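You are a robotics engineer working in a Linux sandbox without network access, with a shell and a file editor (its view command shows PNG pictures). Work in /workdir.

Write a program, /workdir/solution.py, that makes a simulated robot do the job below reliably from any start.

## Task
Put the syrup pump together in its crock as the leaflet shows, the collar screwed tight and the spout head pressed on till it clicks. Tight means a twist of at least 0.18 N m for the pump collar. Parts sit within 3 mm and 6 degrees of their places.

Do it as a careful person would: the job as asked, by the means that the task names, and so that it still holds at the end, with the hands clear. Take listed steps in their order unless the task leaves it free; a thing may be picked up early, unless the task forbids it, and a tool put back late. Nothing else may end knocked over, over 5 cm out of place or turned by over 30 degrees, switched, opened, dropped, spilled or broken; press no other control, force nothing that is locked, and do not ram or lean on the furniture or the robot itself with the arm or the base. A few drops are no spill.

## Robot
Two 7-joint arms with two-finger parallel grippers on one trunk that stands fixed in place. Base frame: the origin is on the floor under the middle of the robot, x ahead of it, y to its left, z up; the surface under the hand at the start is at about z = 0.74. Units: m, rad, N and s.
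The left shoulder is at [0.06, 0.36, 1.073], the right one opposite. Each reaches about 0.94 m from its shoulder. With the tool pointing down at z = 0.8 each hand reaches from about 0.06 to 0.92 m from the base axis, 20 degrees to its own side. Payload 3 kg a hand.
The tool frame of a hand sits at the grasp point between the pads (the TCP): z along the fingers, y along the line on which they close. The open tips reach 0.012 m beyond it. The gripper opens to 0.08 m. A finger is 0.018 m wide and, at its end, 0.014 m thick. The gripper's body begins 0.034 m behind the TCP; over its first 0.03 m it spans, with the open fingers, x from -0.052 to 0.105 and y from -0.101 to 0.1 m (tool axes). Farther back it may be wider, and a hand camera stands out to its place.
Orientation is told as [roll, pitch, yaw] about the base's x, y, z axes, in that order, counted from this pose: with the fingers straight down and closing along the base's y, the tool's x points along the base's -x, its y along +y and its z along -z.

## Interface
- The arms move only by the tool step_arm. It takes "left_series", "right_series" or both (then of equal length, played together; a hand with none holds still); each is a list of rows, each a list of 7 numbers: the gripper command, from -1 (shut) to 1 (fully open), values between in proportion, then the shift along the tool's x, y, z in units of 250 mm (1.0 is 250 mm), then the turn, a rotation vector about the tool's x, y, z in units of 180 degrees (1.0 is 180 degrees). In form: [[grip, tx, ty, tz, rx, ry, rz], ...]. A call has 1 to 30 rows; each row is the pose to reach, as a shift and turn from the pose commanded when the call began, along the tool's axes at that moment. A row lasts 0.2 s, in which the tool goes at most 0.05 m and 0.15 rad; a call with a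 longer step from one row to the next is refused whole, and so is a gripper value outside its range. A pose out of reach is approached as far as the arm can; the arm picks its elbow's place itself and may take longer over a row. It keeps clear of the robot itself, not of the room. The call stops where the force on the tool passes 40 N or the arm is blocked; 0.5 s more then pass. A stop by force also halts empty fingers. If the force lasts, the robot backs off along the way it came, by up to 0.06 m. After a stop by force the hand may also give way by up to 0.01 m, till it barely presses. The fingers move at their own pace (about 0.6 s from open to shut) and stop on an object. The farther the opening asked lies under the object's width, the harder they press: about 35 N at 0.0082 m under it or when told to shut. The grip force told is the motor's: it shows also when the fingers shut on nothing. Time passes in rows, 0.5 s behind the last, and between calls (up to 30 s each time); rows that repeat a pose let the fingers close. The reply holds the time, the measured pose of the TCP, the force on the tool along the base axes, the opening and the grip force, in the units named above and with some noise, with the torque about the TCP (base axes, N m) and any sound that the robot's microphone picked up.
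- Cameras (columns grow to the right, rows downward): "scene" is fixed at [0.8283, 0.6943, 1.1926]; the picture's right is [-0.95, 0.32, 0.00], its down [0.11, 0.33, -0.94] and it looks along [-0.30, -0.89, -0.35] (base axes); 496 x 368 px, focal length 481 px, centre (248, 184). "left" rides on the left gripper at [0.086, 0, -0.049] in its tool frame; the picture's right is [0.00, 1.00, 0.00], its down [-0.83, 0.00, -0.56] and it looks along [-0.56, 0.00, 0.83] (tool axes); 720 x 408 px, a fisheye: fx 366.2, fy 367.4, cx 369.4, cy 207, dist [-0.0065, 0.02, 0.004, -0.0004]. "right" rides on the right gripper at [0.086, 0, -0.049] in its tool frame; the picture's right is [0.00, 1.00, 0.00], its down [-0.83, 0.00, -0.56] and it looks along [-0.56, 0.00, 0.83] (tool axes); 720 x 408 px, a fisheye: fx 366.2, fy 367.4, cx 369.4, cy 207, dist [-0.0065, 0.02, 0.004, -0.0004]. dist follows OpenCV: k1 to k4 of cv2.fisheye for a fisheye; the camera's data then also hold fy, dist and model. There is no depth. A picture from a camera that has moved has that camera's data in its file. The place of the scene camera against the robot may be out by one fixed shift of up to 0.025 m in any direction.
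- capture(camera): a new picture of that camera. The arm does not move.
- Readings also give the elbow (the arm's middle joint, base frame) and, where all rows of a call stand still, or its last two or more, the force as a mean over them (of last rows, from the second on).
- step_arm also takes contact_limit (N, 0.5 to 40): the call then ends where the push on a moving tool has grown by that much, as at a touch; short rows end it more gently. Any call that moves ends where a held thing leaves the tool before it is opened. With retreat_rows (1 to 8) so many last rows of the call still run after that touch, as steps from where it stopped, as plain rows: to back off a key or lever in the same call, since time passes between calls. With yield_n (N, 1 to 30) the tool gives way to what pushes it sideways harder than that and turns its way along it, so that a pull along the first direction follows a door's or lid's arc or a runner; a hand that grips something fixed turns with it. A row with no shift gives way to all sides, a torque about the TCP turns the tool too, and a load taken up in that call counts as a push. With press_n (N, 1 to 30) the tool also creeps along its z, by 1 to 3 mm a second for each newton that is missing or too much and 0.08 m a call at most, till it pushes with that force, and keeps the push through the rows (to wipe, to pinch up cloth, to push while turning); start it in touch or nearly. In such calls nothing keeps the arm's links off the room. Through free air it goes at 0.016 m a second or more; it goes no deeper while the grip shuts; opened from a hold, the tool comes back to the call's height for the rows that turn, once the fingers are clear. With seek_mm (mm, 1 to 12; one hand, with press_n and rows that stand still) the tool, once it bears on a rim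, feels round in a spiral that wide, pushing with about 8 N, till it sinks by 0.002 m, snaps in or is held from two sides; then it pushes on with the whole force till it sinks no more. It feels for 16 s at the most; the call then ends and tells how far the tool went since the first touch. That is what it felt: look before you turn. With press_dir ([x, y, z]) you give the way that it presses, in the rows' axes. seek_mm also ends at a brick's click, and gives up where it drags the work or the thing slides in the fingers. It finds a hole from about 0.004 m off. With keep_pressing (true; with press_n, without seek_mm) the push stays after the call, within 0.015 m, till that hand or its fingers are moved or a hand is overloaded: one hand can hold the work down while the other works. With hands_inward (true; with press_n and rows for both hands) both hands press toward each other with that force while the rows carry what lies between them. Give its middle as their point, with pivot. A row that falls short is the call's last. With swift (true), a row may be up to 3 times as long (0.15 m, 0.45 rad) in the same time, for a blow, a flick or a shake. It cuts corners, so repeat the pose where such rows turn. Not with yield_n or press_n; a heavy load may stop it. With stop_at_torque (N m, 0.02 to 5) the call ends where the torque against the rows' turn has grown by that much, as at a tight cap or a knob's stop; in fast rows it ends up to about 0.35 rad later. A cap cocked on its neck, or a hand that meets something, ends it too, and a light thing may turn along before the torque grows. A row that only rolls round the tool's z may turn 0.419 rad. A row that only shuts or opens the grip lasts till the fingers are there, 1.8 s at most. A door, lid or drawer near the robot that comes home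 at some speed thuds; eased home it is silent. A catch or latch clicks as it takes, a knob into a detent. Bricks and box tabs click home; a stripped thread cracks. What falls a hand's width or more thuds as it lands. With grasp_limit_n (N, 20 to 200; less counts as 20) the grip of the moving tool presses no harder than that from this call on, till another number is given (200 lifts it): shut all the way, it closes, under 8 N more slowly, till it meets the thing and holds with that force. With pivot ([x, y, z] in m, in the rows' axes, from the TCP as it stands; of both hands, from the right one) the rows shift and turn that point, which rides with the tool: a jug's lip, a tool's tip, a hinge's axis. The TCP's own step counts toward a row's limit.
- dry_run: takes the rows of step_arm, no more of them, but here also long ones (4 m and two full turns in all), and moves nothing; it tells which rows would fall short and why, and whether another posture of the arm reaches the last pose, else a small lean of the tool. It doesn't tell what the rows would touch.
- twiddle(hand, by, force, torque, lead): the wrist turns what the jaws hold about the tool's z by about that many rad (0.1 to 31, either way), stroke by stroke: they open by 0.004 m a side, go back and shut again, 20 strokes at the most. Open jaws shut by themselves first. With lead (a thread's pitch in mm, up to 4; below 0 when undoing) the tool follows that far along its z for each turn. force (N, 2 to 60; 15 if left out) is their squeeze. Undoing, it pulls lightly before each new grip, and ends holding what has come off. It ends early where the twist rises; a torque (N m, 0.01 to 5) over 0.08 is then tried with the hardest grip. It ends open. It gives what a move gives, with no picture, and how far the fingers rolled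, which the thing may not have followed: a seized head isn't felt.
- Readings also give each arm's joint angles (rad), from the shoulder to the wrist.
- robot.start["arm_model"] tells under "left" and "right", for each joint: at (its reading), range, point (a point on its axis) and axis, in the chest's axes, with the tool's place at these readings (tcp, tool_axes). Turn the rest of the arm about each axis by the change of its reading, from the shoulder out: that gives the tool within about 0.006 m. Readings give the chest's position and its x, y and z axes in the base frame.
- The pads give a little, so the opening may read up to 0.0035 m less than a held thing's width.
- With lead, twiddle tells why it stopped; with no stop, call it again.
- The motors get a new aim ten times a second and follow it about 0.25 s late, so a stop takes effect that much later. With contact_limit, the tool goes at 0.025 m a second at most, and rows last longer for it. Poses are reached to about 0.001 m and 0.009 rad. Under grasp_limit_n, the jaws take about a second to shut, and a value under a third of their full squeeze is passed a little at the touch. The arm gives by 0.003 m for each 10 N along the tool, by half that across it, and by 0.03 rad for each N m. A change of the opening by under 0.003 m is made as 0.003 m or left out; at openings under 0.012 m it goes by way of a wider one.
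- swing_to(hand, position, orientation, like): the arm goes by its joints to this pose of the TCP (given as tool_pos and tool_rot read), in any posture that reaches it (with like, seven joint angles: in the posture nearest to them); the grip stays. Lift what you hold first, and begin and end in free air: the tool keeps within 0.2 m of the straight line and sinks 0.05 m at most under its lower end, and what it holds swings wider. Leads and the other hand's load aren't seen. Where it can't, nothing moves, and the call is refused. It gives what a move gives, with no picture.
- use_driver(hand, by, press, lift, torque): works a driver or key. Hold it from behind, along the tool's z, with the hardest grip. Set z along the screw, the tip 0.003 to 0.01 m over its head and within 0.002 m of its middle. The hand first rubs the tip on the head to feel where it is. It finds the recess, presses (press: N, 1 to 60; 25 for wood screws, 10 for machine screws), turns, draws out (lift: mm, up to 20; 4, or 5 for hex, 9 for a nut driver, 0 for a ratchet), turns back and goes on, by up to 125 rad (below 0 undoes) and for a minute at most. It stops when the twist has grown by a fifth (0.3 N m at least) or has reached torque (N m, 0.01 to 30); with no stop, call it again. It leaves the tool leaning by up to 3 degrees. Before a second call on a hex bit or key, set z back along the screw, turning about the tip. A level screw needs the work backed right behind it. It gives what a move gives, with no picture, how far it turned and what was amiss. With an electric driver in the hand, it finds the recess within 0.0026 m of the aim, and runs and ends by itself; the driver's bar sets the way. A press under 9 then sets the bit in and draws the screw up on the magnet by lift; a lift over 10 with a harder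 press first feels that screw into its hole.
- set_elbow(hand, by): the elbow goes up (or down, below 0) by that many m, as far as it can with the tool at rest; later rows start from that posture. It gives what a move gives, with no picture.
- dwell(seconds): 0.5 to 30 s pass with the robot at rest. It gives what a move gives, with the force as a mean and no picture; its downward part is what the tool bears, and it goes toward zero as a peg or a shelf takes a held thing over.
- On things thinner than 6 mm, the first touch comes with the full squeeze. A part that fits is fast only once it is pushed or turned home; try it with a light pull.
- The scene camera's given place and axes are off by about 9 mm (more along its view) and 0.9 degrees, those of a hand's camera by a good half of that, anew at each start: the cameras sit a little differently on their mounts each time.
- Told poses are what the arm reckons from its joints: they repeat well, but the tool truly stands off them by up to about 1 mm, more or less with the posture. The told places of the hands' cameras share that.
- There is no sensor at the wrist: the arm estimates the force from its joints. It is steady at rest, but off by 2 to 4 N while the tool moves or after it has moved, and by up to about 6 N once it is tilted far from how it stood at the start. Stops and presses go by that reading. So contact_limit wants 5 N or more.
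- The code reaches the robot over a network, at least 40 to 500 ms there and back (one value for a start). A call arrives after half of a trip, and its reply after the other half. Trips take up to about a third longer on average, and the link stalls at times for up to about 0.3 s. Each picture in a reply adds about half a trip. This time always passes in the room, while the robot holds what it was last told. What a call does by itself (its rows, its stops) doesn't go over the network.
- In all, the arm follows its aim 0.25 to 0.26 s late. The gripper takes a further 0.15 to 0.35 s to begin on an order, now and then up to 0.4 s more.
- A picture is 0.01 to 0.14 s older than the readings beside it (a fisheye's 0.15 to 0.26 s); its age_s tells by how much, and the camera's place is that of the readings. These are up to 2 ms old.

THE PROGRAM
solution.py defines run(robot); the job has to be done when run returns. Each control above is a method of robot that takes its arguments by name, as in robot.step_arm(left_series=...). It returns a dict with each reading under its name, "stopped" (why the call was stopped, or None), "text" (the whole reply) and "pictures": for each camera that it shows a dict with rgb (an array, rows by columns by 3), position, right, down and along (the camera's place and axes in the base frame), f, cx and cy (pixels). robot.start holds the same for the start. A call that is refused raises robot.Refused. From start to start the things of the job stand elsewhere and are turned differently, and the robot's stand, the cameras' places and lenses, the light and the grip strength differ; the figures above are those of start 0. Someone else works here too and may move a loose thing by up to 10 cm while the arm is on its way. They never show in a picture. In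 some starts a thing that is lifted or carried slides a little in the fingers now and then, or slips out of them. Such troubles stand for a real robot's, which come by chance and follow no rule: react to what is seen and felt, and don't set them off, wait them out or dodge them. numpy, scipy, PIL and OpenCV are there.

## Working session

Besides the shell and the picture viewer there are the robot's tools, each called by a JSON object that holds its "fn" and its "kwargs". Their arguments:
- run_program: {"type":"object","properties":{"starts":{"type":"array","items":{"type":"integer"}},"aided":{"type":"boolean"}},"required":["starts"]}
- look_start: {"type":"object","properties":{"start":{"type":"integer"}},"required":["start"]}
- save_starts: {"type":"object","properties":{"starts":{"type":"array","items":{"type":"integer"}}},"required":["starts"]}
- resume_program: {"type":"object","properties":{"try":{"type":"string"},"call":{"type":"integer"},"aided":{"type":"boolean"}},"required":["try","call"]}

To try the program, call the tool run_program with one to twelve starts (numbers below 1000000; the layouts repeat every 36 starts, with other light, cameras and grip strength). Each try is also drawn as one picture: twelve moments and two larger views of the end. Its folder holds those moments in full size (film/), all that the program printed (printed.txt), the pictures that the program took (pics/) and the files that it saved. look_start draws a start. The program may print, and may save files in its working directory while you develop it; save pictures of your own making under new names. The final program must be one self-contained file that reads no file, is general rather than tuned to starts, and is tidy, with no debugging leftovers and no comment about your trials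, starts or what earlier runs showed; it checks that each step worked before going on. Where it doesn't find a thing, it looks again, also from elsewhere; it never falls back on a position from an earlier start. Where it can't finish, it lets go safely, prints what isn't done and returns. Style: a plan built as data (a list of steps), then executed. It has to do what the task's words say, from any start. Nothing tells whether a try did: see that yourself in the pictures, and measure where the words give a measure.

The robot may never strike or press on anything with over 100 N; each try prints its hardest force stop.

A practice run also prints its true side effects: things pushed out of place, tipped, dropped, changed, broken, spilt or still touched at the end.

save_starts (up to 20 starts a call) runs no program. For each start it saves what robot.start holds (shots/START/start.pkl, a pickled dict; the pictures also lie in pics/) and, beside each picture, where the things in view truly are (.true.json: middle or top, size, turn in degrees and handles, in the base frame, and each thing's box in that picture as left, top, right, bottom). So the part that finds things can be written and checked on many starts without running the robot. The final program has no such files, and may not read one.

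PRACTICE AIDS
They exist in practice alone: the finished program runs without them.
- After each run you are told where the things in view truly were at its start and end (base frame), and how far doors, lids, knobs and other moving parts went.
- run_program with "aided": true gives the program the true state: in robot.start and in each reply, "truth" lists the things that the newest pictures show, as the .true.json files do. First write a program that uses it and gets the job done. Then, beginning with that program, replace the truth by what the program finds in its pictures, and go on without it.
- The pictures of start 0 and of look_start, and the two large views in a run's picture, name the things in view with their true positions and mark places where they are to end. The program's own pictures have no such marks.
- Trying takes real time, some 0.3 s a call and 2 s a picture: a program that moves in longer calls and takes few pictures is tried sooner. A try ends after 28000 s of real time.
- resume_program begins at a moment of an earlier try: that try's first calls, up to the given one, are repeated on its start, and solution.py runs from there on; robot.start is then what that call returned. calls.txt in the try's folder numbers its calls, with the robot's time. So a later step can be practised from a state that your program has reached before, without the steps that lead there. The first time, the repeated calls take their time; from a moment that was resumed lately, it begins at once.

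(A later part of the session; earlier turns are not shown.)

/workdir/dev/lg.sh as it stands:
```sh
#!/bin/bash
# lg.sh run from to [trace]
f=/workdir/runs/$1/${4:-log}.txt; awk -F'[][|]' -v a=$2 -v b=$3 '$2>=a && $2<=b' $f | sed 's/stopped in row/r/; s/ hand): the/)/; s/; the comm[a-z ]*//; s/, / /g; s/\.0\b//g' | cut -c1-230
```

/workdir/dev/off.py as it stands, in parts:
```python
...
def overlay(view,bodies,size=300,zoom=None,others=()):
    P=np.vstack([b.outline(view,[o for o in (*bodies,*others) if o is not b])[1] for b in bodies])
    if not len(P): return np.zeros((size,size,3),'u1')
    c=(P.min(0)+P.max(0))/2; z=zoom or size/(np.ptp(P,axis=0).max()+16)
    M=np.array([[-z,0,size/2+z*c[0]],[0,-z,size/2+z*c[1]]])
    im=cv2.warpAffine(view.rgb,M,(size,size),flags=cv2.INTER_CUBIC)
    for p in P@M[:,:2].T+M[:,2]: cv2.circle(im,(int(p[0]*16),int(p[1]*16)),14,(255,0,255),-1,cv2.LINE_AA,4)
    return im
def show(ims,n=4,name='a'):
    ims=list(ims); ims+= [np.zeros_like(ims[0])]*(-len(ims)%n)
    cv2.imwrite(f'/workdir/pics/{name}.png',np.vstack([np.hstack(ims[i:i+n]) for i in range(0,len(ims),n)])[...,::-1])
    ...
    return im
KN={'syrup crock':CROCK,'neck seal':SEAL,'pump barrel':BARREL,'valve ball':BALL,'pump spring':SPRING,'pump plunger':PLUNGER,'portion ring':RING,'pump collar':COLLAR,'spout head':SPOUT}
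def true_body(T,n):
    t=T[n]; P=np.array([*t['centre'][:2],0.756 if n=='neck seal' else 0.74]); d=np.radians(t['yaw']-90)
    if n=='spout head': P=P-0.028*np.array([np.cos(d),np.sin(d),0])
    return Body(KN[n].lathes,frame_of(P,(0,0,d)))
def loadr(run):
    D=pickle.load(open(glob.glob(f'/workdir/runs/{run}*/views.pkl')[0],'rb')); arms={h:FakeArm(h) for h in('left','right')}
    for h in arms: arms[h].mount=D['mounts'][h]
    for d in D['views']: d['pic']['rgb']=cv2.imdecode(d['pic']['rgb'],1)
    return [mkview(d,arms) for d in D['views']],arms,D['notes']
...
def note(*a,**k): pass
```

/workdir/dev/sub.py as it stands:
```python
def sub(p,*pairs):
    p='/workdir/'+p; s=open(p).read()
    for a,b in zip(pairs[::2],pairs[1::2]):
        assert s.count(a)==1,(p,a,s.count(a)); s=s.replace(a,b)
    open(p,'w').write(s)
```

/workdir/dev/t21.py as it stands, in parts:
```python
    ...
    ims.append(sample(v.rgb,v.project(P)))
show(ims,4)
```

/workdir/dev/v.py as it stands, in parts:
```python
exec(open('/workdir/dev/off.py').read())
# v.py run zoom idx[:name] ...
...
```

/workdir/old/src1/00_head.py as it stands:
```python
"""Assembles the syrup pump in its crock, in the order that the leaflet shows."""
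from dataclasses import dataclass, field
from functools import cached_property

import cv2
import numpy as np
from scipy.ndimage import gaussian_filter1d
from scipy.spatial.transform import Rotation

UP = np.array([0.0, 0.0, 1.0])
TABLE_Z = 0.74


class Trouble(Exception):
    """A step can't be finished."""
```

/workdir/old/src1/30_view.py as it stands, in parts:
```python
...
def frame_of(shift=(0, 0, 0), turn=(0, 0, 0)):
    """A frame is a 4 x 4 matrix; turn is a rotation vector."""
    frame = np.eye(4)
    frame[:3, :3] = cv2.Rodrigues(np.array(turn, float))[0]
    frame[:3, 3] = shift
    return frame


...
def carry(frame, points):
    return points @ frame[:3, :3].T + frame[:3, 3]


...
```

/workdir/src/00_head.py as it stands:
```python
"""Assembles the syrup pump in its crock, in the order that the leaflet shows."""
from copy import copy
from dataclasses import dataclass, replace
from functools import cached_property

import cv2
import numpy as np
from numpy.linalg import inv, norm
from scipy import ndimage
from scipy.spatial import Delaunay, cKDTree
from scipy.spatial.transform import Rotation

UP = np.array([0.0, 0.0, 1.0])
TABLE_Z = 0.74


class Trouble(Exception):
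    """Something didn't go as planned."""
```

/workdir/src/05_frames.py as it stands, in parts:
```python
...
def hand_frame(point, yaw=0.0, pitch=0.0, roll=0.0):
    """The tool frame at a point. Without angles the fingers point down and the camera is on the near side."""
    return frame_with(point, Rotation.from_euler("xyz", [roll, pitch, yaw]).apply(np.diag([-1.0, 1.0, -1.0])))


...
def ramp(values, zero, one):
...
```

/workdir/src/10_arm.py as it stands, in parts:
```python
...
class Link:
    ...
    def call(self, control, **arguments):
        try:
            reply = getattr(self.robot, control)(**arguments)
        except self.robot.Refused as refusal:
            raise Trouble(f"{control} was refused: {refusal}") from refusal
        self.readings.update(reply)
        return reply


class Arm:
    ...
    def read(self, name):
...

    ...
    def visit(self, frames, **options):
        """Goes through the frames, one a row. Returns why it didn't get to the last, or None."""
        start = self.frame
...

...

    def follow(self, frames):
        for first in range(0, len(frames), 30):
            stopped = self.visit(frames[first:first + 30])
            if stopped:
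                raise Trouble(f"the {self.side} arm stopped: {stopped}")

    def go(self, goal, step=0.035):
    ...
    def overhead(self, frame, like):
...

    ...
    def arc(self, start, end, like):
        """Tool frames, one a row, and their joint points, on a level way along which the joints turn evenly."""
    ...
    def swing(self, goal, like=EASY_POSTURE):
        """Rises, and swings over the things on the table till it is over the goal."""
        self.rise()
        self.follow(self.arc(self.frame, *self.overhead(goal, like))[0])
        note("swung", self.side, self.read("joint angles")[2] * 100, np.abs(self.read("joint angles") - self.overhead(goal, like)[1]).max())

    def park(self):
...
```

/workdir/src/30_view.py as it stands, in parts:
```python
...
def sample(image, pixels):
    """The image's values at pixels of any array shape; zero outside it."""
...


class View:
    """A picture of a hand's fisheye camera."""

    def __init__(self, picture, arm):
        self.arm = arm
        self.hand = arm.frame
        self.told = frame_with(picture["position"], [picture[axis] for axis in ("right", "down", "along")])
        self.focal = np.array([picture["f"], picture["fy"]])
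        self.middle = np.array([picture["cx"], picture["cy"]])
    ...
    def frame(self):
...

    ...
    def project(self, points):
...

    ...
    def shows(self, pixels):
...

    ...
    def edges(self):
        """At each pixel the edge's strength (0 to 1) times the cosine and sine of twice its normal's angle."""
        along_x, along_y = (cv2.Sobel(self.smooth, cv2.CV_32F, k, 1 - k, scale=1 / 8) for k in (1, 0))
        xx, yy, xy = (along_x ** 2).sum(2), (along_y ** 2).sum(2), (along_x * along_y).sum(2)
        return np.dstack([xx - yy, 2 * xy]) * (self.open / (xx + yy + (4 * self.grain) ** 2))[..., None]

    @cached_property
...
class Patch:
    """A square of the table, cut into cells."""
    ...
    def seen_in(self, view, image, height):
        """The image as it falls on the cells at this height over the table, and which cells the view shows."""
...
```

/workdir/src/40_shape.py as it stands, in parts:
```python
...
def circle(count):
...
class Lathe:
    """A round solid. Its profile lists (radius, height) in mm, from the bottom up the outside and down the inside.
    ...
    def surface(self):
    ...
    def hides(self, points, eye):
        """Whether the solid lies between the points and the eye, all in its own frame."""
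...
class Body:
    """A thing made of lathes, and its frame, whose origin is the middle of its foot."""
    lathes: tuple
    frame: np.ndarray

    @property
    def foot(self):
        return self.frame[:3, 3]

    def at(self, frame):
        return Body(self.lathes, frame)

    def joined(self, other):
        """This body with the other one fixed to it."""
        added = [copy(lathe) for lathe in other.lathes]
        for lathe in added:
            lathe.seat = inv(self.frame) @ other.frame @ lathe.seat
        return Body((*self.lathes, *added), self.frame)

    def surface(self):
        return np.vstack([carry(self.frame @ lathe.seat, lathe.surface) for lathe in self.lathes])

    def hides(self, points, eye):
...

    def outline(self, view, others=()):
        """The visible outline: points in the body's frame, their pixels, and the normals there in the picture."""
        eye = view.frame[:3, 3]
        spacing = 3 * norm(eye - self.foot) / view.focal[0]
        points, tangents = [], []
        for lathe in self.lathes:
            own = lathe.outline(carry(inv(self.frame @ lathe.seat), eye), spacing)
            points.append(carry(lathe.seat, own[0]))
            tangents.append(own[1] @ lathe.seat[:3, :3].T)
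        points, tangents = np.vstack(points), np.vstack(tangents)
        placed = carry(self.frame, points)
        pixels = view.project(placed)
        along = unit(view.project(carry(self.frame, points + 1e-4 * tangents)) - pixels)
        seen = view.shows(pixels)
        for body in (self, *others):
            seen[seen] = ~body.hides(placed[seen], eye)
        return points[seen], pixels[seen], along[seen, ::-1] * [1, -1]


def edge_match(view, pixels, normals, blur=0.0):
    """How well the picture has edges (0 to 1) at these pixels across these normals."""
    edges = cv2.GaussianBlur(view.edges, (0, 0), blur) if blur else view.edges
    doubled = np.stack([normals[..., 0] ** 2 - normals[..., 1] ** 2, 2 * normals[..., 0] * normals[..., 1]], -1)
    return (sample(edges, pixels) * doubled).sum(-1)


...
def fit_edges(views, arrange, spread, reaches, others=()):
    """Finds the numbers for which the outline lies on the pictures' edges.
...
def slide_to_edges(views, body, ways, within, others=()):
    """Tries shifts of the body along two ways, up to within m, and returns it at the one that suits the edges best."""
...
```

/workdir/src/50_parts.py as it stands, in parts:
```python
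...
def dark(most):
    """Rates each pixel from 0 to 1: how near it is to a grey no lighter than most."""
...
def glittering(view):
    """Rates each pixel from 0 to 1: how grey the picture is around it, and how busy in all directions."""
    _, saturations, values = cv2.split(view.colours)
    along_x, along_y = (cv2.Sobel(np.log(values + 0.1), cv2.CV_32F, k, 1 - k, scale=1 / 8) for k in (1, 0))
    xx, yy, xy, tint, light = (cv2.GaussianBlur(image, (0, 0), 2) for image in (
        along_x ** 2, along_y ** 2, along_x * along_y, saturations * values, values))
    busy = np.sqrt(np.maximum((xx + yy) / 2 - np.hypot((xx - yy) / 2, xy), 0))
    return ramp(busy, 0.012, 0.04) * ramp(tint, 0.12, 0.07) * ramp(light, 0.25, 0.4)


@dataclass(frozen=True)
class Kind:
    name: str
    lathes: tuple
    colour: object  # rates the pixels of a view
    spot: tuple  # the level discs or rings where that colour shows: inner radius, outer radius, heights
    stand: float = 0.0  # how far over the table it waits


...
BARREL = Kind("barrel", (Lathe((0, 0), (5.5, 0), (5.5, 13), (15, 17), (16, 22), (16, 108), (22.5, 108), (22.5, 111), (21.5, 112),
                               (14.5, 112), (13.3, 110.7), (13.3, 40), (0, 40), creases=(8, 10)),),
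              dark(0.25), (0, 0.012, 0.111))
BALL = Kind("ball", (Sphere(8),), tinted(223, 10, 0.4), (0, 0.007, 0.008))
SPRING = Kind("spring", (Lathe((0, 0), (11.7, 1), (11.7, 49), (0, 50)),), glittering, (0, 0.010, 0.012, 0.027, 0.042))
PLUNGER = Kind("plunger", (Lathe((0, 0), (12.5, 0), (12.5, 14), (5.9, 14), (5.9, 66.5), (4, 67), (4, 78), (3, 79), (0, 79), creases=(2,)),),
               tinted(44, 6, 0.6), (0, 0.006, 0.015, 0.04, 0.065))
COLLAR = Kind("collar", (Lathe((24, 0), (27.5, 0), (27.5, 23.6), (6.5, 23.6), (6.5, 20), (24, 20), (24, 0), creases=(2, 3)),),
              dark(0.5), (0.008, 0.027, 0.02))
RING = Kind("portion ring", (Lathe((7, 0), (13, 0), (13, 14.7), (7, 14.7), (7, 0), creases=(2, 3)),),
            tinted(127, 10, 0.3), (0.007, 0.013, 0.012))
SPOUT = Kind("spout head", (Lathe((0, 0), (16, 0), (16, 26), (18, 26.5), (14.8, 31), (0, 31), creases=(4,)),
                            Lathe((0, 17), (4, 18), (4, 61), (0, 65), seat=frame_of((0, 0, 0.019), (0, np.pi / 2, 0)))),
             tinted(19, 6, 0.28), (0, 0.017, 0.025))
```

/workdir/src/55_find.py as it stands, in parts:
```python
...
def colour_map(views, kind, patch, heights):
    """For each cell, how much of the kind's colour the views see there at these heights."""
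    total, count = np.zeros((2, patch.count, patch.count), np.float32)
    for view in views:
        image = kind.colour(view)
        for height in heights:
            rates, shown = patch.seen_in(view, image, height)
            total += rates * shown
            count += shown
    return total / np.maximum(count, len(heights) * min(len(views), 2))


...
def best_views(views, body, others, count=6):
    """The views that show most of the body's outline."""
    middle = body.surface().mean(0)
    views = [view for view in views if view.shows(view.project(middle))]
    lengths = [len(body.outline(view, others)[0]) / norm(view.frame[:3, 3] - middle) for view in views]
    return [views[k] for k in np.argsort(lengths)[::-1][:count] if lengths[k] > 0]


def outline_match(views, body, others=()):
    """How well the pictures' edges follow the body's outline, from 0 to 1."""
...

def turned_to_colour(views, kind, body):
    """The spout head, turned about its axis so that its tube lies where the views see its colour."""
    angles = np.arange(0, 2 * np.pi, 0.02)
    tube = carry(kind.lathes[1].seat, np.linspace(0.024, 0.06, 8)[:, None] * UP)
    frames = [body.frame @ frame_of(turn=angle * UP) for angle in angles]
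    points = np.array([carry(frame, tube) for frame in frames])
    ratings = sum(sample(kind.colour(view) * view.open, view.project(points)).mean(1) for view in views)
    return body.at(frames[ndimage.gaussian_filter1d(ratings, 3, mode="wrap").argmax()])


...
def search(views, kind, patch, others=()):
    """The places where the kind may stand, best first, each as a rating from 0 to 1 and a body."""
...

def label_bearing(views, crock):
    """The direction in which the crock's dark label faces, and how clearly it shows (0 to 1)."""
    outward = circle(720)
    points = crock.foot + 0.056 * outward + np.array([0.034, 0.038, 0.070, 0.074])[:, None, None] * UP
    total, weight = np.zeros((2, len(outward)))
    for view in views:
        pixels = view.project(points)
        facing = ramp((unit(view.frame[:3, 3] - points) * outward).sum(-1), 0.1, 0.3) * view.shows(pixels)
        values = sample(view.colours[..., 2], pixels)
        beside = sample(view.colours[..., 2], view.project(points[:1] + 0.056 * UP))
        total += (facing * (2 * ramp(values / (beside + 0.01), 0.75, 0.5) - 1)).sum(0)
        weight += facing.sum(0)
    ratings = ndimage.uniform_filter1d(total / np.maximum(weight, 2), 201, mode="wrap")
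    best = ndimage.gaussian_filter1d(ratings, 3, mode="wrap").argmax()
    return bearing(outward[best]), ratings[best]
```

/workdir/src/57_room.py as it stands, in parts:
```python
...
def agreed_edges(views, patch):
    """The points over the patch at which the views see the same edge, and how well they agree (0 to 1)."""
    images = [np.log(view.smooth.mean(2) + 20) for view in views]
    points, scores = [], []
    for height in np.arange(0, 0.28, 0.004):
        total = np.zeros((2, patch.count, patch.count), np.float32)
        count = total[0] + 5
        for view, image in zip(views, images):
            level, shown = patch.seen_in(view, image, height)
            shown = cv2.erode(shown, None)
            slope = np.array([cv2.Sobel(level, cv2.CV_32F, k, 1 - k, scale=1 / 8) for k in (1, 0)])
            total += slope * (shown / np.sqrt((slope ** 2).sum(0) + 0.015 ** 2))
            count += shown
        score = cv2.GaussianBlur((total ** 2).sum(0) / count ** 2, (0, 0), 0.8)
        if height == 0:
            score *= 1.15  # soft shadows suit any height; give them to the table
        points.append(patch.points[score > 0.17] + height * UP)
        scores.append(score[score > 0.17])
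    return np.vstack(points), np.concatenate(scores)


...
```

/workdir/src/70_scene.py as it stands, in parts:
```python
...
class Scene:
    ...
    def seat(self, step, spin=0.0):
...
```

```bash
cd /workdir; for s in 2 5 7 12; do grep -h swung runs/039_start$s/log.txt | awk '{printf "%d/%.1f ", $4,$5}'; echo; done; grep -h "carry" runs/039_*/log.txt | awk '{printf "%s/%s/%s ", $3,$4,$5}'; echo; dev/lg.sh 039_start2 198 207 trace; dev/lg.sh 039_start2 198 207; dev/lg.sh 039_start5 264 266 trace; dev/lg.sh 039_start7 224 226 trace;  dev/lg.sh 039_start12 177 179 trace; dev/lg.sh 039_start12 268 270 trace
```

```text
-22/0.3 -25/0.3 4/0.0 -25/0.3 9/0.1 0/0.0 0/0.0 0/0.0 8/0.1 12/0.1 18/0.2 22/0.2 31/0.3 42/0.4 42/0.4 31/0.3 21/0.2 -30/0.4 25/0.3 20/0.2 16/0.2 19/0.2 28/0.3 35/0.4 58/0.6 29/0.3 3/0.0 3/0.0 30/0.3 58/0.6 9/0.1 -1/0.0 -29/0.4 55/0.6 -9/0.1 43/0.4 30/0.3 51/0.5 15/0.2 25/0.3 24/0.2 32/0.4 28/0.3 22/0.2 25/0.3 34/0.3 41/0.4 -19/0.2 46/0.5 53/0.5 56/0.6 63/0.6 68/0.7 67/0.8 
-24/0.3 -20/0.2 10/0.1 -19/0.2 6/0.1 5/0.1 2/0.0 0/0.0 8/0.1 14/0.1 20/0.2 17/0.2 35/0.4 53/0.5 53/0.5 34/0.3 16/0.2 -33/0.4 24/0.3 21/0.2 17/0.2 21/0.2 29/0.3 36/0.4 49/0.5 25/0.3 3/0.0 3/0.0 26/0.3 52/0.5 36/0.4 28/0.3 46/0.5 38/0.4 29/0.3 -31/0.4 -5/0.1 42/0.4 5/0.1 12/0.1 8/0.1 5/0.1 10/0.1 19/0.2 25/0.3 -31/0.4 42/0.5 45/0.5 46/0.5 48/0.5 59/0.6 61/0.7 
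-18/0.2 -25/0.3 14/0.1 -17/0.2 5/0.1 13/0.1 8/0.1 5/0.1 11/0.1 19/0.2 26/0.3 15/0.2 38/0.4 65/0.7 65/0.7 38/0.4 12/0.1 -35/0.4 16/0.2 15/0.2 13/0.1 20/0.2 26/0.3 31/0.3 30/0.3 16/0.2 2/0.0 3/0.0 19/0.2 36/0.4 0/0.0 28/0.3 12/0.1 -39/0.5 -7/0.1 -26/0.3 -12/0.1 -18/0.2 -44/0.5 -14/0.2 -19/0.2 -19/0.2 -14/0.1 -8/0.1 0/0.0 -46/0.6 19/0.2 14/0.1 11/0.1 16/0.2 24/0.2 31/0.3 
-25/0.3 -24/0.3 4/0.0 -24/0.3 5/0.1 7/0.1 4/0.0 1/0.0 7/0.1 14/0.1 20/0.2 9/0.1 33/0.3 59/0.6 59/0.6 29/0.3 5/0.1 -36/0.4 14/0.2 11/0.1 8/0.1 13/0.1 20/0.2 26/0.3 42/0.4 17/0.2 -9/0.1 -9/0.1 16/0.2 40/0.4 -9/0.1 28/0.3 4/0.1 -30/0.4 8/0.1 -27/0.3 7/0.1 35/0.4 22/0.2 17/0.2 14/0.1 11/0.1 16/0.2 23/0.2 29/0.3 -24/0.3 10/0.1 7/0.1 4/0.0 10/0.1 17/0.2 23/0.2 
1.035/1.035/30 0.9416/0.9416/14 0.9465/0.9465/11 0.9858/0.9858/27 0.968/0.968/11 1.033/1.033/11 0.9404/0.9404/24 0.9329/0.9329/14 0.9844/0.9844/14 0.9681/0.9681/10 0.9358/0.9358/34 1.033/1.033/29 0.933/0.933/7 0.9471/0.9471/7 0.984/0.984/21 0.9689/0.9689/6 1.034/1.034/18 0.9404/0.9404/21 0.9335/0.9335/16 0.9469/0.9469/11 0.9688/0.9688/8 0.9332/0.9332/22 
[200|320.5] step_arm 28 contact_limit=6 r [0.5095 -0.2193 0.804] [0.002 -0.004 0.395] [-0.7 0.1 1.5] 0.076 0.1 Mz 0.08   T [0.509 -0.22 0.752] 0 -143
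[203|322.6] step_arm 1  r [0.509 -0.2202 0.8039] [-0.002 0.011 0.386] [-0.3 0.2 0.7] 0.076 0.1 Mz 0.06   T [0.509 -0.22 0.752] 0 -143
[204|323.4] step_arm 1  r [0.5103 -0.2206 0.8052] [0 -0.004 0.395] [-0.3 0.7 0.4] 0.076 0 Mz 0.03   T [0.509 -0.22 0.752] 0 -143
[205|324.2] step_arm 1  r [0.5093 -0.2193 0.8042] [0.002 -0.002 0.395] [-0.6 0 1] 0.076 0 Mz 0.04   T [0.509 -0.22 0.752] 0 -143
[206|327.5] step_arm 18 contact_limit=6 r [0.5092 -0.22 0.7832] [0.002 -0.002 0.395] [-0.5 -0.6 1.9] 0.076 0.1 Mz 0.12 r 13 (right) force on the tool change  T [0.509 -0.22 0.752] 0 -143
[207|328.6] step_arm 7 contact_limit=6 r [0.5095 -0.2197 0.7832] [0 0 0.396] [0.2 -0.1 1.2] 0.076 0.1 Mz 0.11 r 3 (right) force on the tool changed  T [0.509 -0.22 0.752] 0 -143
[199|314|v38] confirm collar 0.8337 [0.5094 -0.2199 0.74] || T [0.509 -0.22 0.752] tilt 0 yaw -143 z [0.74 0.764] err [0.4 0.1 0]
[202|322|v39] confirm collar 0.7831 [0.5096 -0.2199 0.74] || T [0.509 -0.22 0.752] tilt 0 yaw -143 z [0.74 0.764] err [0.6 0.1 0]
[206|328|v39]   stop step_arm r 13 (right) force on the tool changed by as much as was askedNone [0.5092 -0.22 0.7832] [-0.5 -0.6 1.9] 0.076
[207|329|v39]   stop step_arm r 3 (right) force on the tool changed by as much as was askedNone [0.5095 -0.2197 0.7832] [0.2 -0.1 1.2] 0.076
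[207|329|v39] TROUBLE something is in the hand's way at the collar
[264|430] step_arm 1  r [0.6732 -0.0769 0.7918] [0.002 -0.501 2.749] [-0.3 -2.2 0.4] 0.0319 0.1 Mz -0.1   T [0.675 -0.078 0.748] 0 60
[265|433.9] step_arm 18 contact_limit=6 r [0.6741 -0.0771 0.7664] [-0.01 -0.494 2.754] [1.4 -1.5 -0.3] 0.0319 0.1 Mz 0 r 17 (right) force on the tool change  T [0.675 -0.078 0.748] 0 60
[266|435.2] step_arm 5 contact_limit=6 r [0.6742 -0.0769 0.7664] [-0.01 -0.496 2.754] [-0.8 -2.2 0.2] 0.0319 0 Mz -0.18 r 3 (right) force on the tool changed  T [0.675 -0.078 0.748] 0 60
[224|360.7] step_arm 1  l [0.7009 0.1649 0.8401] [-0.003 0.011 0.131] [2.5 0.3 1.3] 0.0365 0.1 Mz 0.42   T [0.701 0.164 0.779] 0 -158
[225|364.4] step_arm 18 contact_limit=6 l [0.7014 0.1651 0.8177] [-0.001 -0.002 0.131] [-0.5 -1.9 1.2] 0.0365 0.1 Mz 0.31 r 15 (left) force on the tool changed  T [0.701 0.164 0.779] 0 -158
[226|365.8] step_arm 6 contact_limit=6 l [0.7008 0.1649 0.8173] [-0.007 -0.004 0.131] [0.4 0.8 -0.1] 0.0365 0.2 Mz 0.3 r 4 (left) force on the tool changed   T [0.701 0.164 0.779] 0 -158
[177|247.6] step_arm 1  l [0.5432 0.1102 0.79] [-0.003 -0.004 -0.918] [-0.6 -0.7 0.7] 0.0439 0.1 Mz -0.16   T [0.543 0.112 0.747] 0 115
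[178|250.2] step_arm 18 contact_limit=6 l [0.544 0.1098 0.7752] [-0.003 -0.004 -0.918] [-0.8 -1.3 -0.1] 0.0439 0.2 Mz 0 r 10 (left) force on the tool changed  T [0.543 0.112 0.747] 0 115
[179|251.3] step_arm 11 contact_limit=6 l [0.5439 0.1105 0.775] [-0.005 -0.004 -0.918] [-0.4 -1.6 1.2] 0.0439 0.3 Mz 0.02 r 3 (left) force on the tool changed   T [0.544 0.112 0.748] 0 115
[268|400.6] step_arm 1  l [0.5041 0.1572 0.7886] [-0.004 -0.002 -0.918] [0.1 -1.3 -0.4] 0.0317 0.1 Mz -0.01   T [0.504 0.158 0.748] 0 0
[269|403] step_arm 18 contact_limit=6 l [0.5037 0.1566 0.7746] [-0.001 -0.002 -0.92] [-0.6 0.1 2.8] 0.0317 0 Mz -0.03 r 10 (left) force on the tool changed  T [0.504 0.158 0.748] 0 0
[270|404.1] step_arm 11 contact_limit=6 l [0.5041 0.1566 0.7746] [-0.001 -0.002 -0.92] [-0.7 -1.1 2.2] 0.0317 0 Mz 0 r 3 (left) force on the tool changed   T [0.504 0.158 0.748] 0 0
```

```bash
cd /workdir; python3 - <<'E'
import sys; sys.path.insert(0,'dev')
from sub import sub
sub('src/10_arm.py','''        self.follow(self.arc(self.frame, *self.overhead(goal, like))[0])
        note("swung", self.side, self.read("joint angles")[2] * 100, np.abs(self.read("joint angles") - self.overhead(goal, like)[1]).max())
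''','''        above, angles = self.overhead(goal, like)
        roll_pitch_yaw = Rotation.from_matrix(above[:3, :3] @ hand_frame(np.zeros(3))[:3, :3]).as_euler("xyz")
        try:
            self.check(self.link.call("swing_to", hand=self.side, position=above[:3, 3].tolist(),
                                      orientation=roll_pitch_yaw.tolist(), like=angles.tolist())["stopped"])
        except self.link.robot.Refused:
            note("swing refused")
            self.follow(self.arc(self.frame, above, angles)[0])
''','''    def follow(self, frames):
        for first in range(0, len(frames), 30):
            stopped = self.visit(frames[first:first + 30])
            if stopped:
                raise Trouble(f"the {self.side} arm stopped: {stopped}")
''','''    def check(self, stopped):
        if stopped:
            raise Trouble(f"the {self.side} arm stopped: {stopped}")

    def follow(self, frames):
        for first in range(0, len(frames), 30):
            self.check(self.visit(frames[first:first + 30]))
''','''        try:
            reply = getattr(self.robot, control)(**arguments)
        except self.robot.Refused as refusal:
            raise Trouble(f"{control} was refused: {refusal}") from refusal
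''','''        reply = getattr(self.robot, control)(**arguments)
''')
E
cat > dev/f0.py <<'E'
exec(open('/workdir/dev/off.py').read())
def steel(view):
    _, s, v = cv2.split(view.colours)
    return ramp(v, 0.85, 0.65) * ramp(v, 0.1, 0.25) * ramp(s * v, 0.10, 0.06)
ims=[]
for run,sl in (('033_start9',slice(70,82)),('039_start5',slice(-12,None)),('039_start12',slice(-12,None))):
    V,a,N=loadr(run); V=V[sl]; T=V[-1].d['T']
    P=Patch(T['syrup crock']['centre'],0.55,0.002)
    m=colour_map(V,replace(BARREL,colour=steel),P,[0.019])
    im=np.dstack([np.clip(m*255,0,255).astype('u1')]*3).copy()
    c=(np.array(T['pump barrel']['centre'][:2])-P.points[0,0,:2])/0.002; cv2.circle(im,(int(c[0]),int(c[1])),35,(255,0,0))
    ims.append(im)
show(ims,3)
E
python3 dev/f0.py
```

```text
(no output)
```

View /workdir/pics/a.png

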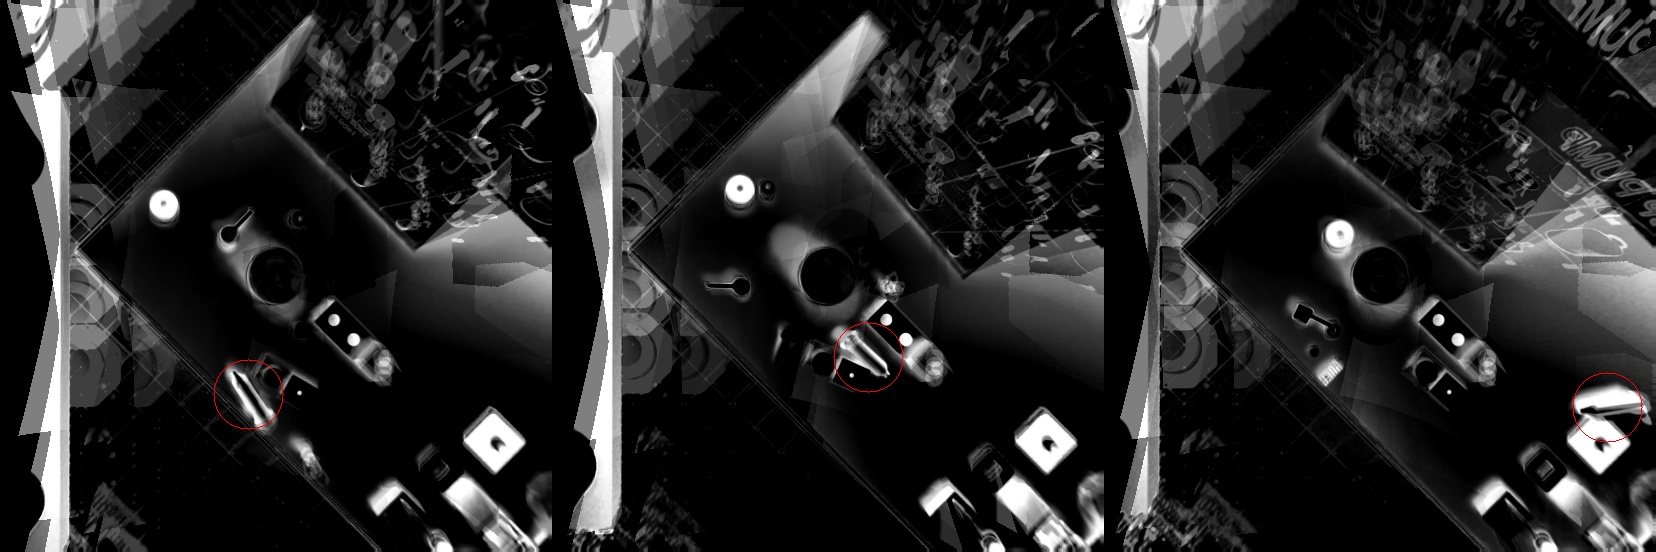

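```bash
cd /workdir; python3 - <<'E'
import sys; sys.path.insert(0,'dev')
from sub import sub
sub('src/30_view.py','''        """At each pixel the edge's strength (0 to 1) times the cosine and sine of twice its normal's angle."""
        along_x, along_y = (cv2.Sobel(self.smooth, cv2.CV_32F, k, 1 - k, scale=1 / 8) for k in (1, 0))
        xx, yy, xy = (along_x ** 2).sum(2), (along_y ** 2).sum(2), (along_x * along_y).sum(2)
        return np.dstack([xx - yy, 2 * xy]) * (self.open / (xx + yy + (4 * self.grain) ** 2))[..., None]
''','''        return edges_of(self.smooth, 4 * self.grain) * self.open[..., None]
''','''class View:''','''def slopes_of(image):
    return np.array([cv2.Sobel(image, cv2.CV_32F, k, 1 - k, scale=1 / 8) for k in (1, 0)])


def doubled(normals):
    """The cosine and sine of twice each normal's angle, which are the same for either side of an edge."""
    return np.stack([normals[..., 0] ** 2 - normals[..., 1] ** 2, 2 * normals[..., 0] * normals[..., 1]], -1)


def edges_of(image, faint):
    """At each pixel of a colour image the edge's strength (0 to 1) times its doubled normal."""
    slopes = np.moveaxis(slopes_of(image), 0, -1)
    return doubled(slopes).sum(2) / ((slopes ** 2).sum((2, 3)) + faint ** 2)[..., None]


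class View:''')
sub('src/40_shape.py','''    doubled = np.stack([normals[..., 0] ** 2 - normals[..., 1] ** 2, 2 * normals[..., 0] * normals[..., 1]], -1)
    return (sample(edges, pixels) * doubled).sum(-1)''','''    return (sample(edges, pixels) * doubled(normals)).sum(-1)''',
'''    def outline(self, view, others=()):
        """The visible outline: points in the body's frame, their pixels, and the normals there in the picture."""
        eye = view.frame[:3, 3]
        spacing = 3 * norm(eye - self.foot) / view.focal[0]
        points, tangents = [], []
        for lathe in self.lathes:
            own = lathe.outline(carry(inv(self.frame @ lathe.seat), eye), spacing)
            points.append(carry(lathe.seat, own[0]))
            tangents.append(own[1] @ lathe.seat[:3, :3].T)
        points, tangents = np.vstack(points), np.vstack(tangents)
''','''    def contour(self, eye, spacing):
        """Points and tangents of the outline for this eye, hidden or not, in the body's frame."""
        points, tangents = [], []
        for lathe in self.lathes:
            own = lathe.outline(carry(inv(self.frame @ lathe.seat), eye), spacing)
            points.append(carry(lathe.seat, own[0]))
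            tangents.append(own[1] @ lathe.seat[:3, :3].T)
        return np.vstack(points), np.vstack(tangents)

    def outline(self, view, others=()):
        """The visible outline: points in the body's frame, their pixels, and the normals there in the picture."""
        eye = view.frame[:3, 3]
        points, tangents = self.contour(eye, 3 * norm(eye - self.foot) / view.focal[0])
''','''    def at(self, frame):''','''    @property
    def middle(self):
        return carry(self.frame, self.lathes[0].profile[:, 1].max() / 2 * UP)

    @property
    def tilt(self):
        return np.arccos(np.clip(self.frame[2, 2], -1, 1))

    def at(self, frame):''')
sub('src/50_parts.py','''    along_x, along_y = (cv2.Sobel(np.log(values + 0.1), cv2.CV_32F, k, 1 - k, scale=1 / 8) for k in (1, 0))''','''    along_x, along_y = slopes_of(np.log(values + 0.1))''',
'''    stand: float = 0.0  # how far over the table it waits
''','''    falls: tuple = ()  # how else it may come to rest: its turn about its axis and its tilt, in degrees
    stand: float = 0.0  # how far over the table it waits
''','dark(0.25), (0, 0.012, 0.111))','dark(0.25), (0, 0.012, 0.111), ((0, 85.7), (0, 180)))',
'(0, 0.010, 0.012, 0.027, 0.042))','(0, 0.010, 0.012, 0.027, 0.042), ((0, 90),))',
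'(0, 0.006, 0.015, 0.04, 0.065))','(0, 0.006, 0.015, 0.04, 0.065), ((0, 97.5),))',
'(0.008, 0.027, 0.02))','(0.008, 0.027, 0.02), ((0, 90), (0, 180)))',
'(0.007, 0.013, 0.012))','(0.007, 0.013, 0.012), ((0, 90),))',
'(0, 0.017, 0.025))','(0, 0.017, 0.025), ((77, 85.7), (-77, 85.7), (0, 180)))')
sub('src/57_room.py','slope = np.array([cv2.Sobel(level, cv2.CV_32F, k, 1 - k, scale=1 / 8) for k in (1, 0)])','slope = slopes_of(level)')
sub('src/55_find.py','''    middle = body.surface().mean(0)
    views = [view for view in views if view.shows(view.project(middle))]
    lengths = [len(body.outline(view, others)[0]) / norm(view.frame[:3, 3] - middle) for view in views]''',
'''    views = [view for view in views if view.shows(view.project(body.middle))]
    lengths = [len(body.outline(view, others)[0]) / norm(view.frame[:3, 3] - body.middle) for view in views]''',
'''def label_bearing(''','''def lying(kind, twist, tilt):
    """The kind's body at rest on the table, with its middle over the origin."""
    body = Body(kind.lathes, frame_of(turn=(0, np.radians(tilt), 0)) @ frame_of(turn=np.radians(twist) * UP))
    return body.at(frame_of((*-body.middle[:2], TABLE_Z - body.surface()[:, 2].min())) @ body.frame)


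def outline_spots(views, kind, body, patch, count=5):
    """Copies of the body, shifted and turned on the table to where its outline from above and its colour suit the views."""
    height = body.middle[2] - TABLE_Z
    edges, seen = np.zeros((patch.count, patch.count, 2), np.float32), 2.0
    for view in views:
        level, shown = patch.seen_in(view, view.smooth, height)
        shown = cv2.erode(shown, None)[..., None]
        edges, seen = edges + edges_of(level, 8 * view.grain) * shown, seen + shown
    layers = np.dstack([cv2.GaussianBlur(edges / seen, (0, 0), 1), colour_map(views, kind, patch, [height])]).astype(np.float32)
    points, tangents = body.contour(UP * 2, patch.cell)
    points, normals = carry(body.frame, points), np.cross(UP, tangents @ body.frame[:3, :3].T)
    bare = ~body.hides(points, UP * 2)

    def summed(layer, places, weights):
        kernel = np.zeros((81, 81), np.float32)
        np.add.at(kernel, tuple(np.round(places[:, 1::-1].T / patch.cell).astype(int) + 40), weights / len(places))
        return cv2.filter2D(layers[..., layer], -1, kernel)

    turns = [frame_of(turn=yaw * UP) for yaw in np.arange(48) * np.pi / 24]
    ratings = np.array([
        sum(summed(k, carry(turn, points[bare]), doubled(carry(turn, normals[bare]))[:, k]) for k in (0, 1))
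        * (0.1 + summed(2, carry(turn, body.surface()), 1.0)) for turn in turns])
    best = ratings.max(0)
    peaks = np.argwhere(best == cv2.dilate(best, np.ones((9, 9))))
    return [body.at(frame_of(patch.points[row, column] * [1, 1, 0]) @ turns[ratings[:, row, column].argmax()] @ body.frame)
            for row, column in peaks[np.argsort(-best[tuple(peaks.T)])[:count]]]


def settle_fallen(views, body, within, others=()):
    """The fallen body, shifted by up to within m and turned a little so that it suits the views."""
    body = slide_to_edges(views, body, np.eye(3)[:2], within, others)
    pivot = frame_of(body.middle)
    return fit_edges(views, lambda n: body.at(pivot @ frame_of(n[:3], n[3:]) @ inv(pivot) @ body.frame),
                     np.array([0.002, 0.002, 0.0003, 0.01, 0.01, 0.06]), (6, 4, 3, 2, 2), others)[0]


def search_fallen(views, kind, patch, others=()):
    """The ways in which the kind may lie on the table, best first, each as a rating from 0 to 1 and a body."""
    found = []
    for twist, tilt in kind.falls:
        for spot in outline_spots(views, kind, lying(kind, twist, tilt), patch):
            for yaw in (0, np.pi):
                body = spot.at(frame_of(spot.middle, yaw * UP) @ frame_of(-spot.middle) @ spot.frame)
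                near = best_views(views, body, others)
                if len(near) > 1:
                    body = settle_fallen(near, body, 0.008, others)
                    found.append((outline_match(near, body, others), body))
    return sorted(found, key=lambda entry: -entry[0])


def label_bearing(''')
E
cat > dev/f1.py <<'E'
exec(open('/workdir/dev/off.py').read())
ims=[]
for run,sl in (('033_start9',slice(70,82)),*[(f'039_start{s}',slice(-12,None)) for s in (2,5,7,12)]):
    V,a,N=loadr(run); V=V[sl]; T=V[-1].d['T']
    crock=true_body(T,'syrup crock'); P=Patch(crock.foot,0.55,0.002)
    for n,kind in KN.items():
        t=T[n]
        if not kind.falls or t['centre'][2]<0.7 or (run[:3]=='033' and kind is not BARREL): continue
        t0=time.time(); F=search_fallen(V,kind,P,(crock,)); U=search(V,kind,P,(crock,))
        s=f"{run[4:]} {n[-7:]} T{t['tilt']} {time.time()-t0:.0f}s up "+(f"{U[0][0]:.2f}/{U[0][1]:.2f} d{norm(U[0][2].middle[:2]-t['centre'][:2])*1e3:.0f}" if U else '-')
        print(s,' | '.join(f"{m:.2f} t{np.degrees(b.tilt):.0f} d{norm(b.middle[:2]-t['centre'][:2])*1e3:.0f}" for m,b in F[:3]))
        if 10<t['tilt'] and not(kind is RING and t['tilt']>170): b=F[0][1]; ims.append(overlay(best_views(V,b,())[0],[b],200))
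show(ims,7)
E
python3 dev/f1.py
```

```text
start9  barrel T86 6s up 0.48/0.15 d468 0.30 t86 d440 | 0.23 t86 d444 | 0.14 t86 d464
start2  barrel T0 6s up 0.95/0.72 d0 0.34 t86 d607 | 0.24 t86 d610 | 0.19 t86 d425
start2  spring T90 3s up 0.45/0.14 d439 0.42 t90 d1 | 0.41 t90 d350 | 0.41 t90 d1
start2 plunger T104 3s up 0.37/0.24 d29 0.62 t98 d2 | 0.36 t97 d251 | 0.27 t98 d254
start2 on ring T90 3s up 0.76/0.39 d1 0.68 t90 d1 | 0.61 t90 d1 | 0.29 t90 d541
start2  collar T0 5s up 0.86/0.87 d0 0.64 t180 d0 | 0.64 t180 d0 | 0.33 t180 d701
start2 ut head T180 8s up 0.75/0.62 d28 0.71 t180 d28 | 0.37 t180 d28 | 0.37 t86 d28
start5  barrel T86 5s up 0.65/0.20 d390 0.27 t86 d566 | 0.24 t86 d710 | 0.21 t86 d754
start5  spring T0 2s up 0.60/0.63 d0 0.48 t90 d193 | 0.47 t90 d193 | 0.34 t90 d479
start5 plunger T97 3s up 0.36/0.15 d30 0.72 t98 d0 | 0.33 t97 d463 | 0.33 t97 d8
start5 on ring T180 3s up 0.92/0.84 d0 0.32 t90 d2 | 0.31 t90 d2 | 0.28 t90 d737
start5  collar T0 5s up 0.90/0.88 d1 0.67 t180 d1 | 0.67 t180 d1 | 0.38 t180 d831
start5 ut head T0 8s up 0.88/0.80 d27 0.68 t180 d28 | 0.47 t180 d28 | 0.41 t86 d27
start7  barrel T0 6s up 0.96/0.77 d1 0.27 t86 d608 | 0.25 t86 d736 | 0.24 t85 d509
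start7  spring T90 3s up 0.42/0.32 d14 0.63 t90 d0 | 0.63 t90 d0 | 0.50 t90 d210
start7 plunger T0 3s up 0.49/0.63 d1 0.36 t97 d395 | 0.33 t97 d397 | 0.25 t98 d397
start7 on ring T180 3s up 0.87/0.84 d1 0.32 t90 d2 | 0.28 t90 d1 | 0.27 t90 d613
start7  collar T0 5s up 0.79/0.88 d0 0.70 t180 d0 | 0.69 t180 d0 | 0.40 t90 d14
start7 ut head T180 8s up 0.77/0.69 d28 0.76 t180 d28 | 0.47 t180 d28 | 0.45 t86 d29
start12  barrel T86 5s up 0.63/0.21 d171 0.25 t85 d108 | 0.20 t86 d105 | 0.18 t86 d1139
start12  spring T90 2s up 0.48/0.24 d587 0.62 t90 d1 | 0.61 t90 d1 | 0.40 t90 d524
start12 on ring T0 2s up 0.57/0.58 d1 0.32 t90 d8 | 0.28 t90 d519 | 0.27 t90 d3
start12  collar T0 5s up 0.86/0.85 d1 0.67 t180 d1 | 0.67 t180 d1 | 0.29 t180 d680
start12 ut head T86 8s up 0.87/0.51 d27 0.58 t86 d27 | 0.56 t180 d27 | 0.43 t86 d27
```

View /workdir/pics/a.png

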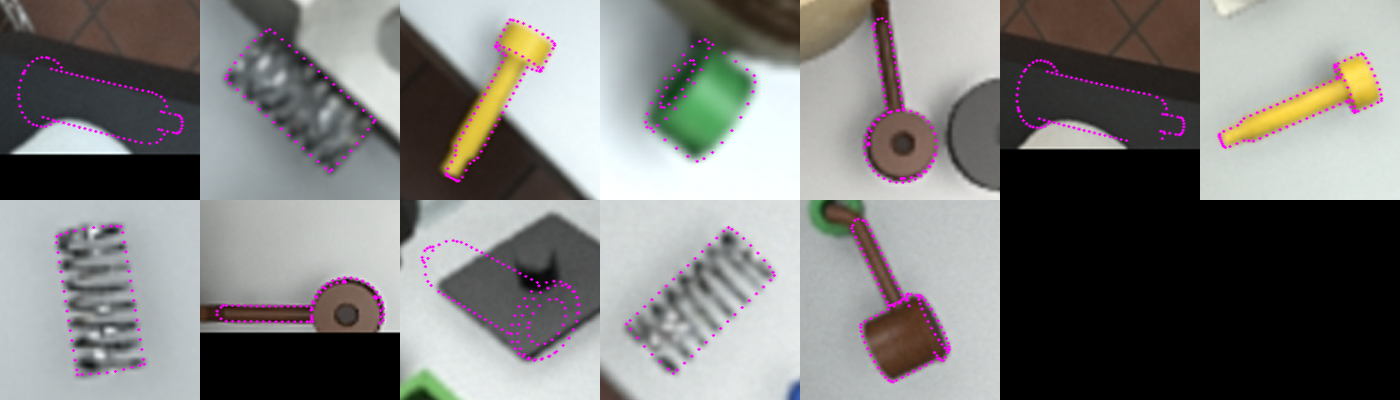

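```bash
cd /workdir; python3 - <<'E'
import sys; sys.path.insert(0,'dev')
from sub import sub
sub('src/00_head.py','import cached_property','import cached_property, lru_cache')
sub('src/50_parts.py','''SPOUT = Kind("spout head", (Lathe((0, 0), (16, 0), (16, 26), (18, 26.5), (14.8, 31), (0, 31), creases=(4,)),
                            Lathe((0, 17), (4, 18), (4, 61), (0, 65), seat=frame_of((0, 0, 0.019), (0, np.pi / 2, 0)))),''',
'''SPOUT = Kind("spout head", (Lathe((0, 1), (4.4, 1), (4.4, 0), (16, 0), (16, 26), (18, 26.5), (14.8, 31), (0, 31), creases=(2, 6)),
                            Lathe((0, 17), (4, 18), (4, 62), (0, 65), seat=frame_of((0, 0, 0.019), (0, np.pi / 2, 0))),
                            Lathe((0, 0), (3.6, 2), (3.6, 14), (0, 17), seat=frame_of((0.063, 0, 0.019), (0, 2.45, 0)))),''',
'''@dataclass(frozen=True)
class Kind:''','''@lru_cache(32)
def rated(view, colour):
    return colour(view) * view.open


@dataclass(frozen=True)
class Kind:''','''    stand: float = 0.0  # how far over the table it waits
''','''    stand: float = 0.0  # how far over the table it waits
    plain: bool = False  # its outside is as grey as shadows are, and only its mouth has the colour
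''','((0, 85.7), (0, 180)))\nBALL','((0, 85.7), (0, 180)), plain=True)\nBALL')
sub('src/55_find.py','''        image = kind.colour(view)
        for height in heights:
            rates, shown = patch.seen_in(view, image, height)''','''        for height in heights:
            rates, shown = patch.seen_in(view, rated(view, kind.colour), height)''',
'sample(kind.colour(view) * view.open, view.project(points))','sample(rated(view, kind.colour), view.project(points))',
'''def turned_to_colour(''','''def colour_match(views, kind, body):
    """How much of the kind's colour the views show on the body, from 0 to 1."""
    pixels = [view.project(body.surface()) for view in views]
    total = sum(sample(rated(view, kind.colour), at).sum() for view, at in zip(views, pixels))
    return float(total / max(sum(view.shows(at).sum() for view, at in zip(views, pixels)), 1))


def likeness(views, kind, body, others):
    """How well both outline and colour suit the views, from 0 to 1."""
    return outline_match(views, body, others) * (1 if kind.plain else ramp(colour_match(views, kind, body), 0, 0.4))


def turned_to_colour(''','''* (0.1 + summed(2, carry(turn, body.surface()), 1.0)) for''','''* (1 if kind.plain else summed(2, carry(turn, body.surface()), 1.0)) for''',
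'found.append((outline_match(near, body, others), body))','found.append((likeness(near, kind, body, others), body))','patch, count=5):','patch, count=6):')
sub('dev/f1.py','{U[0][0]:.2f}/{U[0][1]:.2f}','{U[0][0]:.2f}/{U[0][1]:.2f}/{likeness(best_views(V,U[0][2],(crock,)),kind,U[0][2],(crock,)):.2f}',
"if 10<t['tilt'] and not(kind is RING and t['tilt']>170): b=F[0][1];","if 10<t['tilt'] and kind is BARREL or kind is SPOUT: b=F[0][1] if t['tilt']>10 else U[0][2];","[b],200))","[b],260))","show(ims,7)","show(ims,4)")
E
python3 dev/f1.py
```

```text
start9  barrel T86 5s up 0.48/0.15/0.15 d468 0.33 t86 d446 | 0.31 t86 d453 | 0.25 t86 d423
start2  barrel T0 6s up 0.95/0.72/0.72 d0 0.24 t180 d391 | 0.24 t180 d391 | 0.24 t85 d426
start2  spring T90 2s up 0.45/0.14/0.14 d439 0.42 t90 d1 | 0.41 t90 d1 | 0.24 t90 d350
start2 plunger T104 3s up 0.37/0.24/0.24 d29 0.62 t98 d2 | 0.26 t97 d2 | 0.13 t97 d63
start2 on ring T90 3s up 0.75/0.39/0.39 d1 0.68 t90 d1 | 0.61 t90 d1 | 0.11 t90 d535
start2  collar T0 5s up 0.86/0.87/0.87 d0 0.64 t180 d0 | 0.64 t180 d0 | 0.31 t180 d706
start2 ut head T180 9s up 0.75/0.57/0.57 d28 0.73 t180 d28 | 0.38 t180 d28 | 0.27 t86 d28
start5  barrel T86 5s up 0.65/0.20/0.20 d390 0.65 t86 d1 | 0.33 t86 d3 | 0.28 t85 d407
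start5  spring T0 3s up 0.60/0.63/0.63 d0 0.50 t90 d472 | 0.49 t90 d472 | 0.25 t90 d479
start5 plunger T97 3s up 0.36/0.15/0.16 d30 0.72 t98 d0 | 0.28 t97 d8 | 0.13 t97 d63
start5 on ring T180 3s up 0.92/0.84/0.84 d0 0.32 t90 d2 | 0.31 t90 d2 | 0.06 t90 d735
start5  collar T0 5s up 0.90/0.88/0.88 d1 0.67 t180 d1 | 0.67 t180 d1 | 0.38 t180 d831
start5 ut head T0 9s up 0.88/0.80/0.80 d27 0.54 t180 d29 | 0.34 t86 d28 | 0.34 t86 d28
start7  barrel T0 6s up 0.96/0.77/0.77 d1 0.27 t86 d546 | 0.24 t85 d509 | 0.23 t86 d463
start7  spring T90 3s up 0.42/0.32/0.32 d14 0.63 t90 d0 | 0.63 t90 d0 | 0.38 t90 d258
start7 plunger T0 3s up 0.49/0.63/0.63 d1 0.13 t97 d28 | 0.12 t98 d28 | 0.10 t97 d28
start7 on ring T180 3s up 0.87/0.84/0.84 d1 0.32 t90 d2 | 0.28 t90 d1 | 0.13 t90 d553
start7  collar T0 5s up 0.79/0.88/0.88 d0 0.70 t180 d0 | 0.69 t180 d0 | 0.40 t90 d14
start7 ut head T180 9s up 0.77/0.67/0.67 d28 0.76 t180 d29 | 0.46 t180 d28 | 0.39 t86 d28
start12  barrel T86 5s up 0.63/0.21/0.21 d171 0.26 t180 d292 | 0.26 t180 d292 | 0.23 t86 d600
start12  spring T90 3s up 0.48/0.24/0.24 d587 0.62 t90 d1 | 0.61 t90 d1 | 0.27 t90 d610
start12 on ring T0 3s up 0.57/0.58/0.58 d1 0.20 t90 d5 | 0.19 t90 d6 | 0.17 t90 d519
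start12  collar T0 5s up 0.86/0.85/0.85 d1 0.67 t180 d1 | 0.67 t180 d1 | 0.33 t180 d702
start12 ut head T86 10s up 0.87/0.46/0.46 d27 0.56 t86 d27 | 0.43 t180 d27 | 0.38 t86 d27
```

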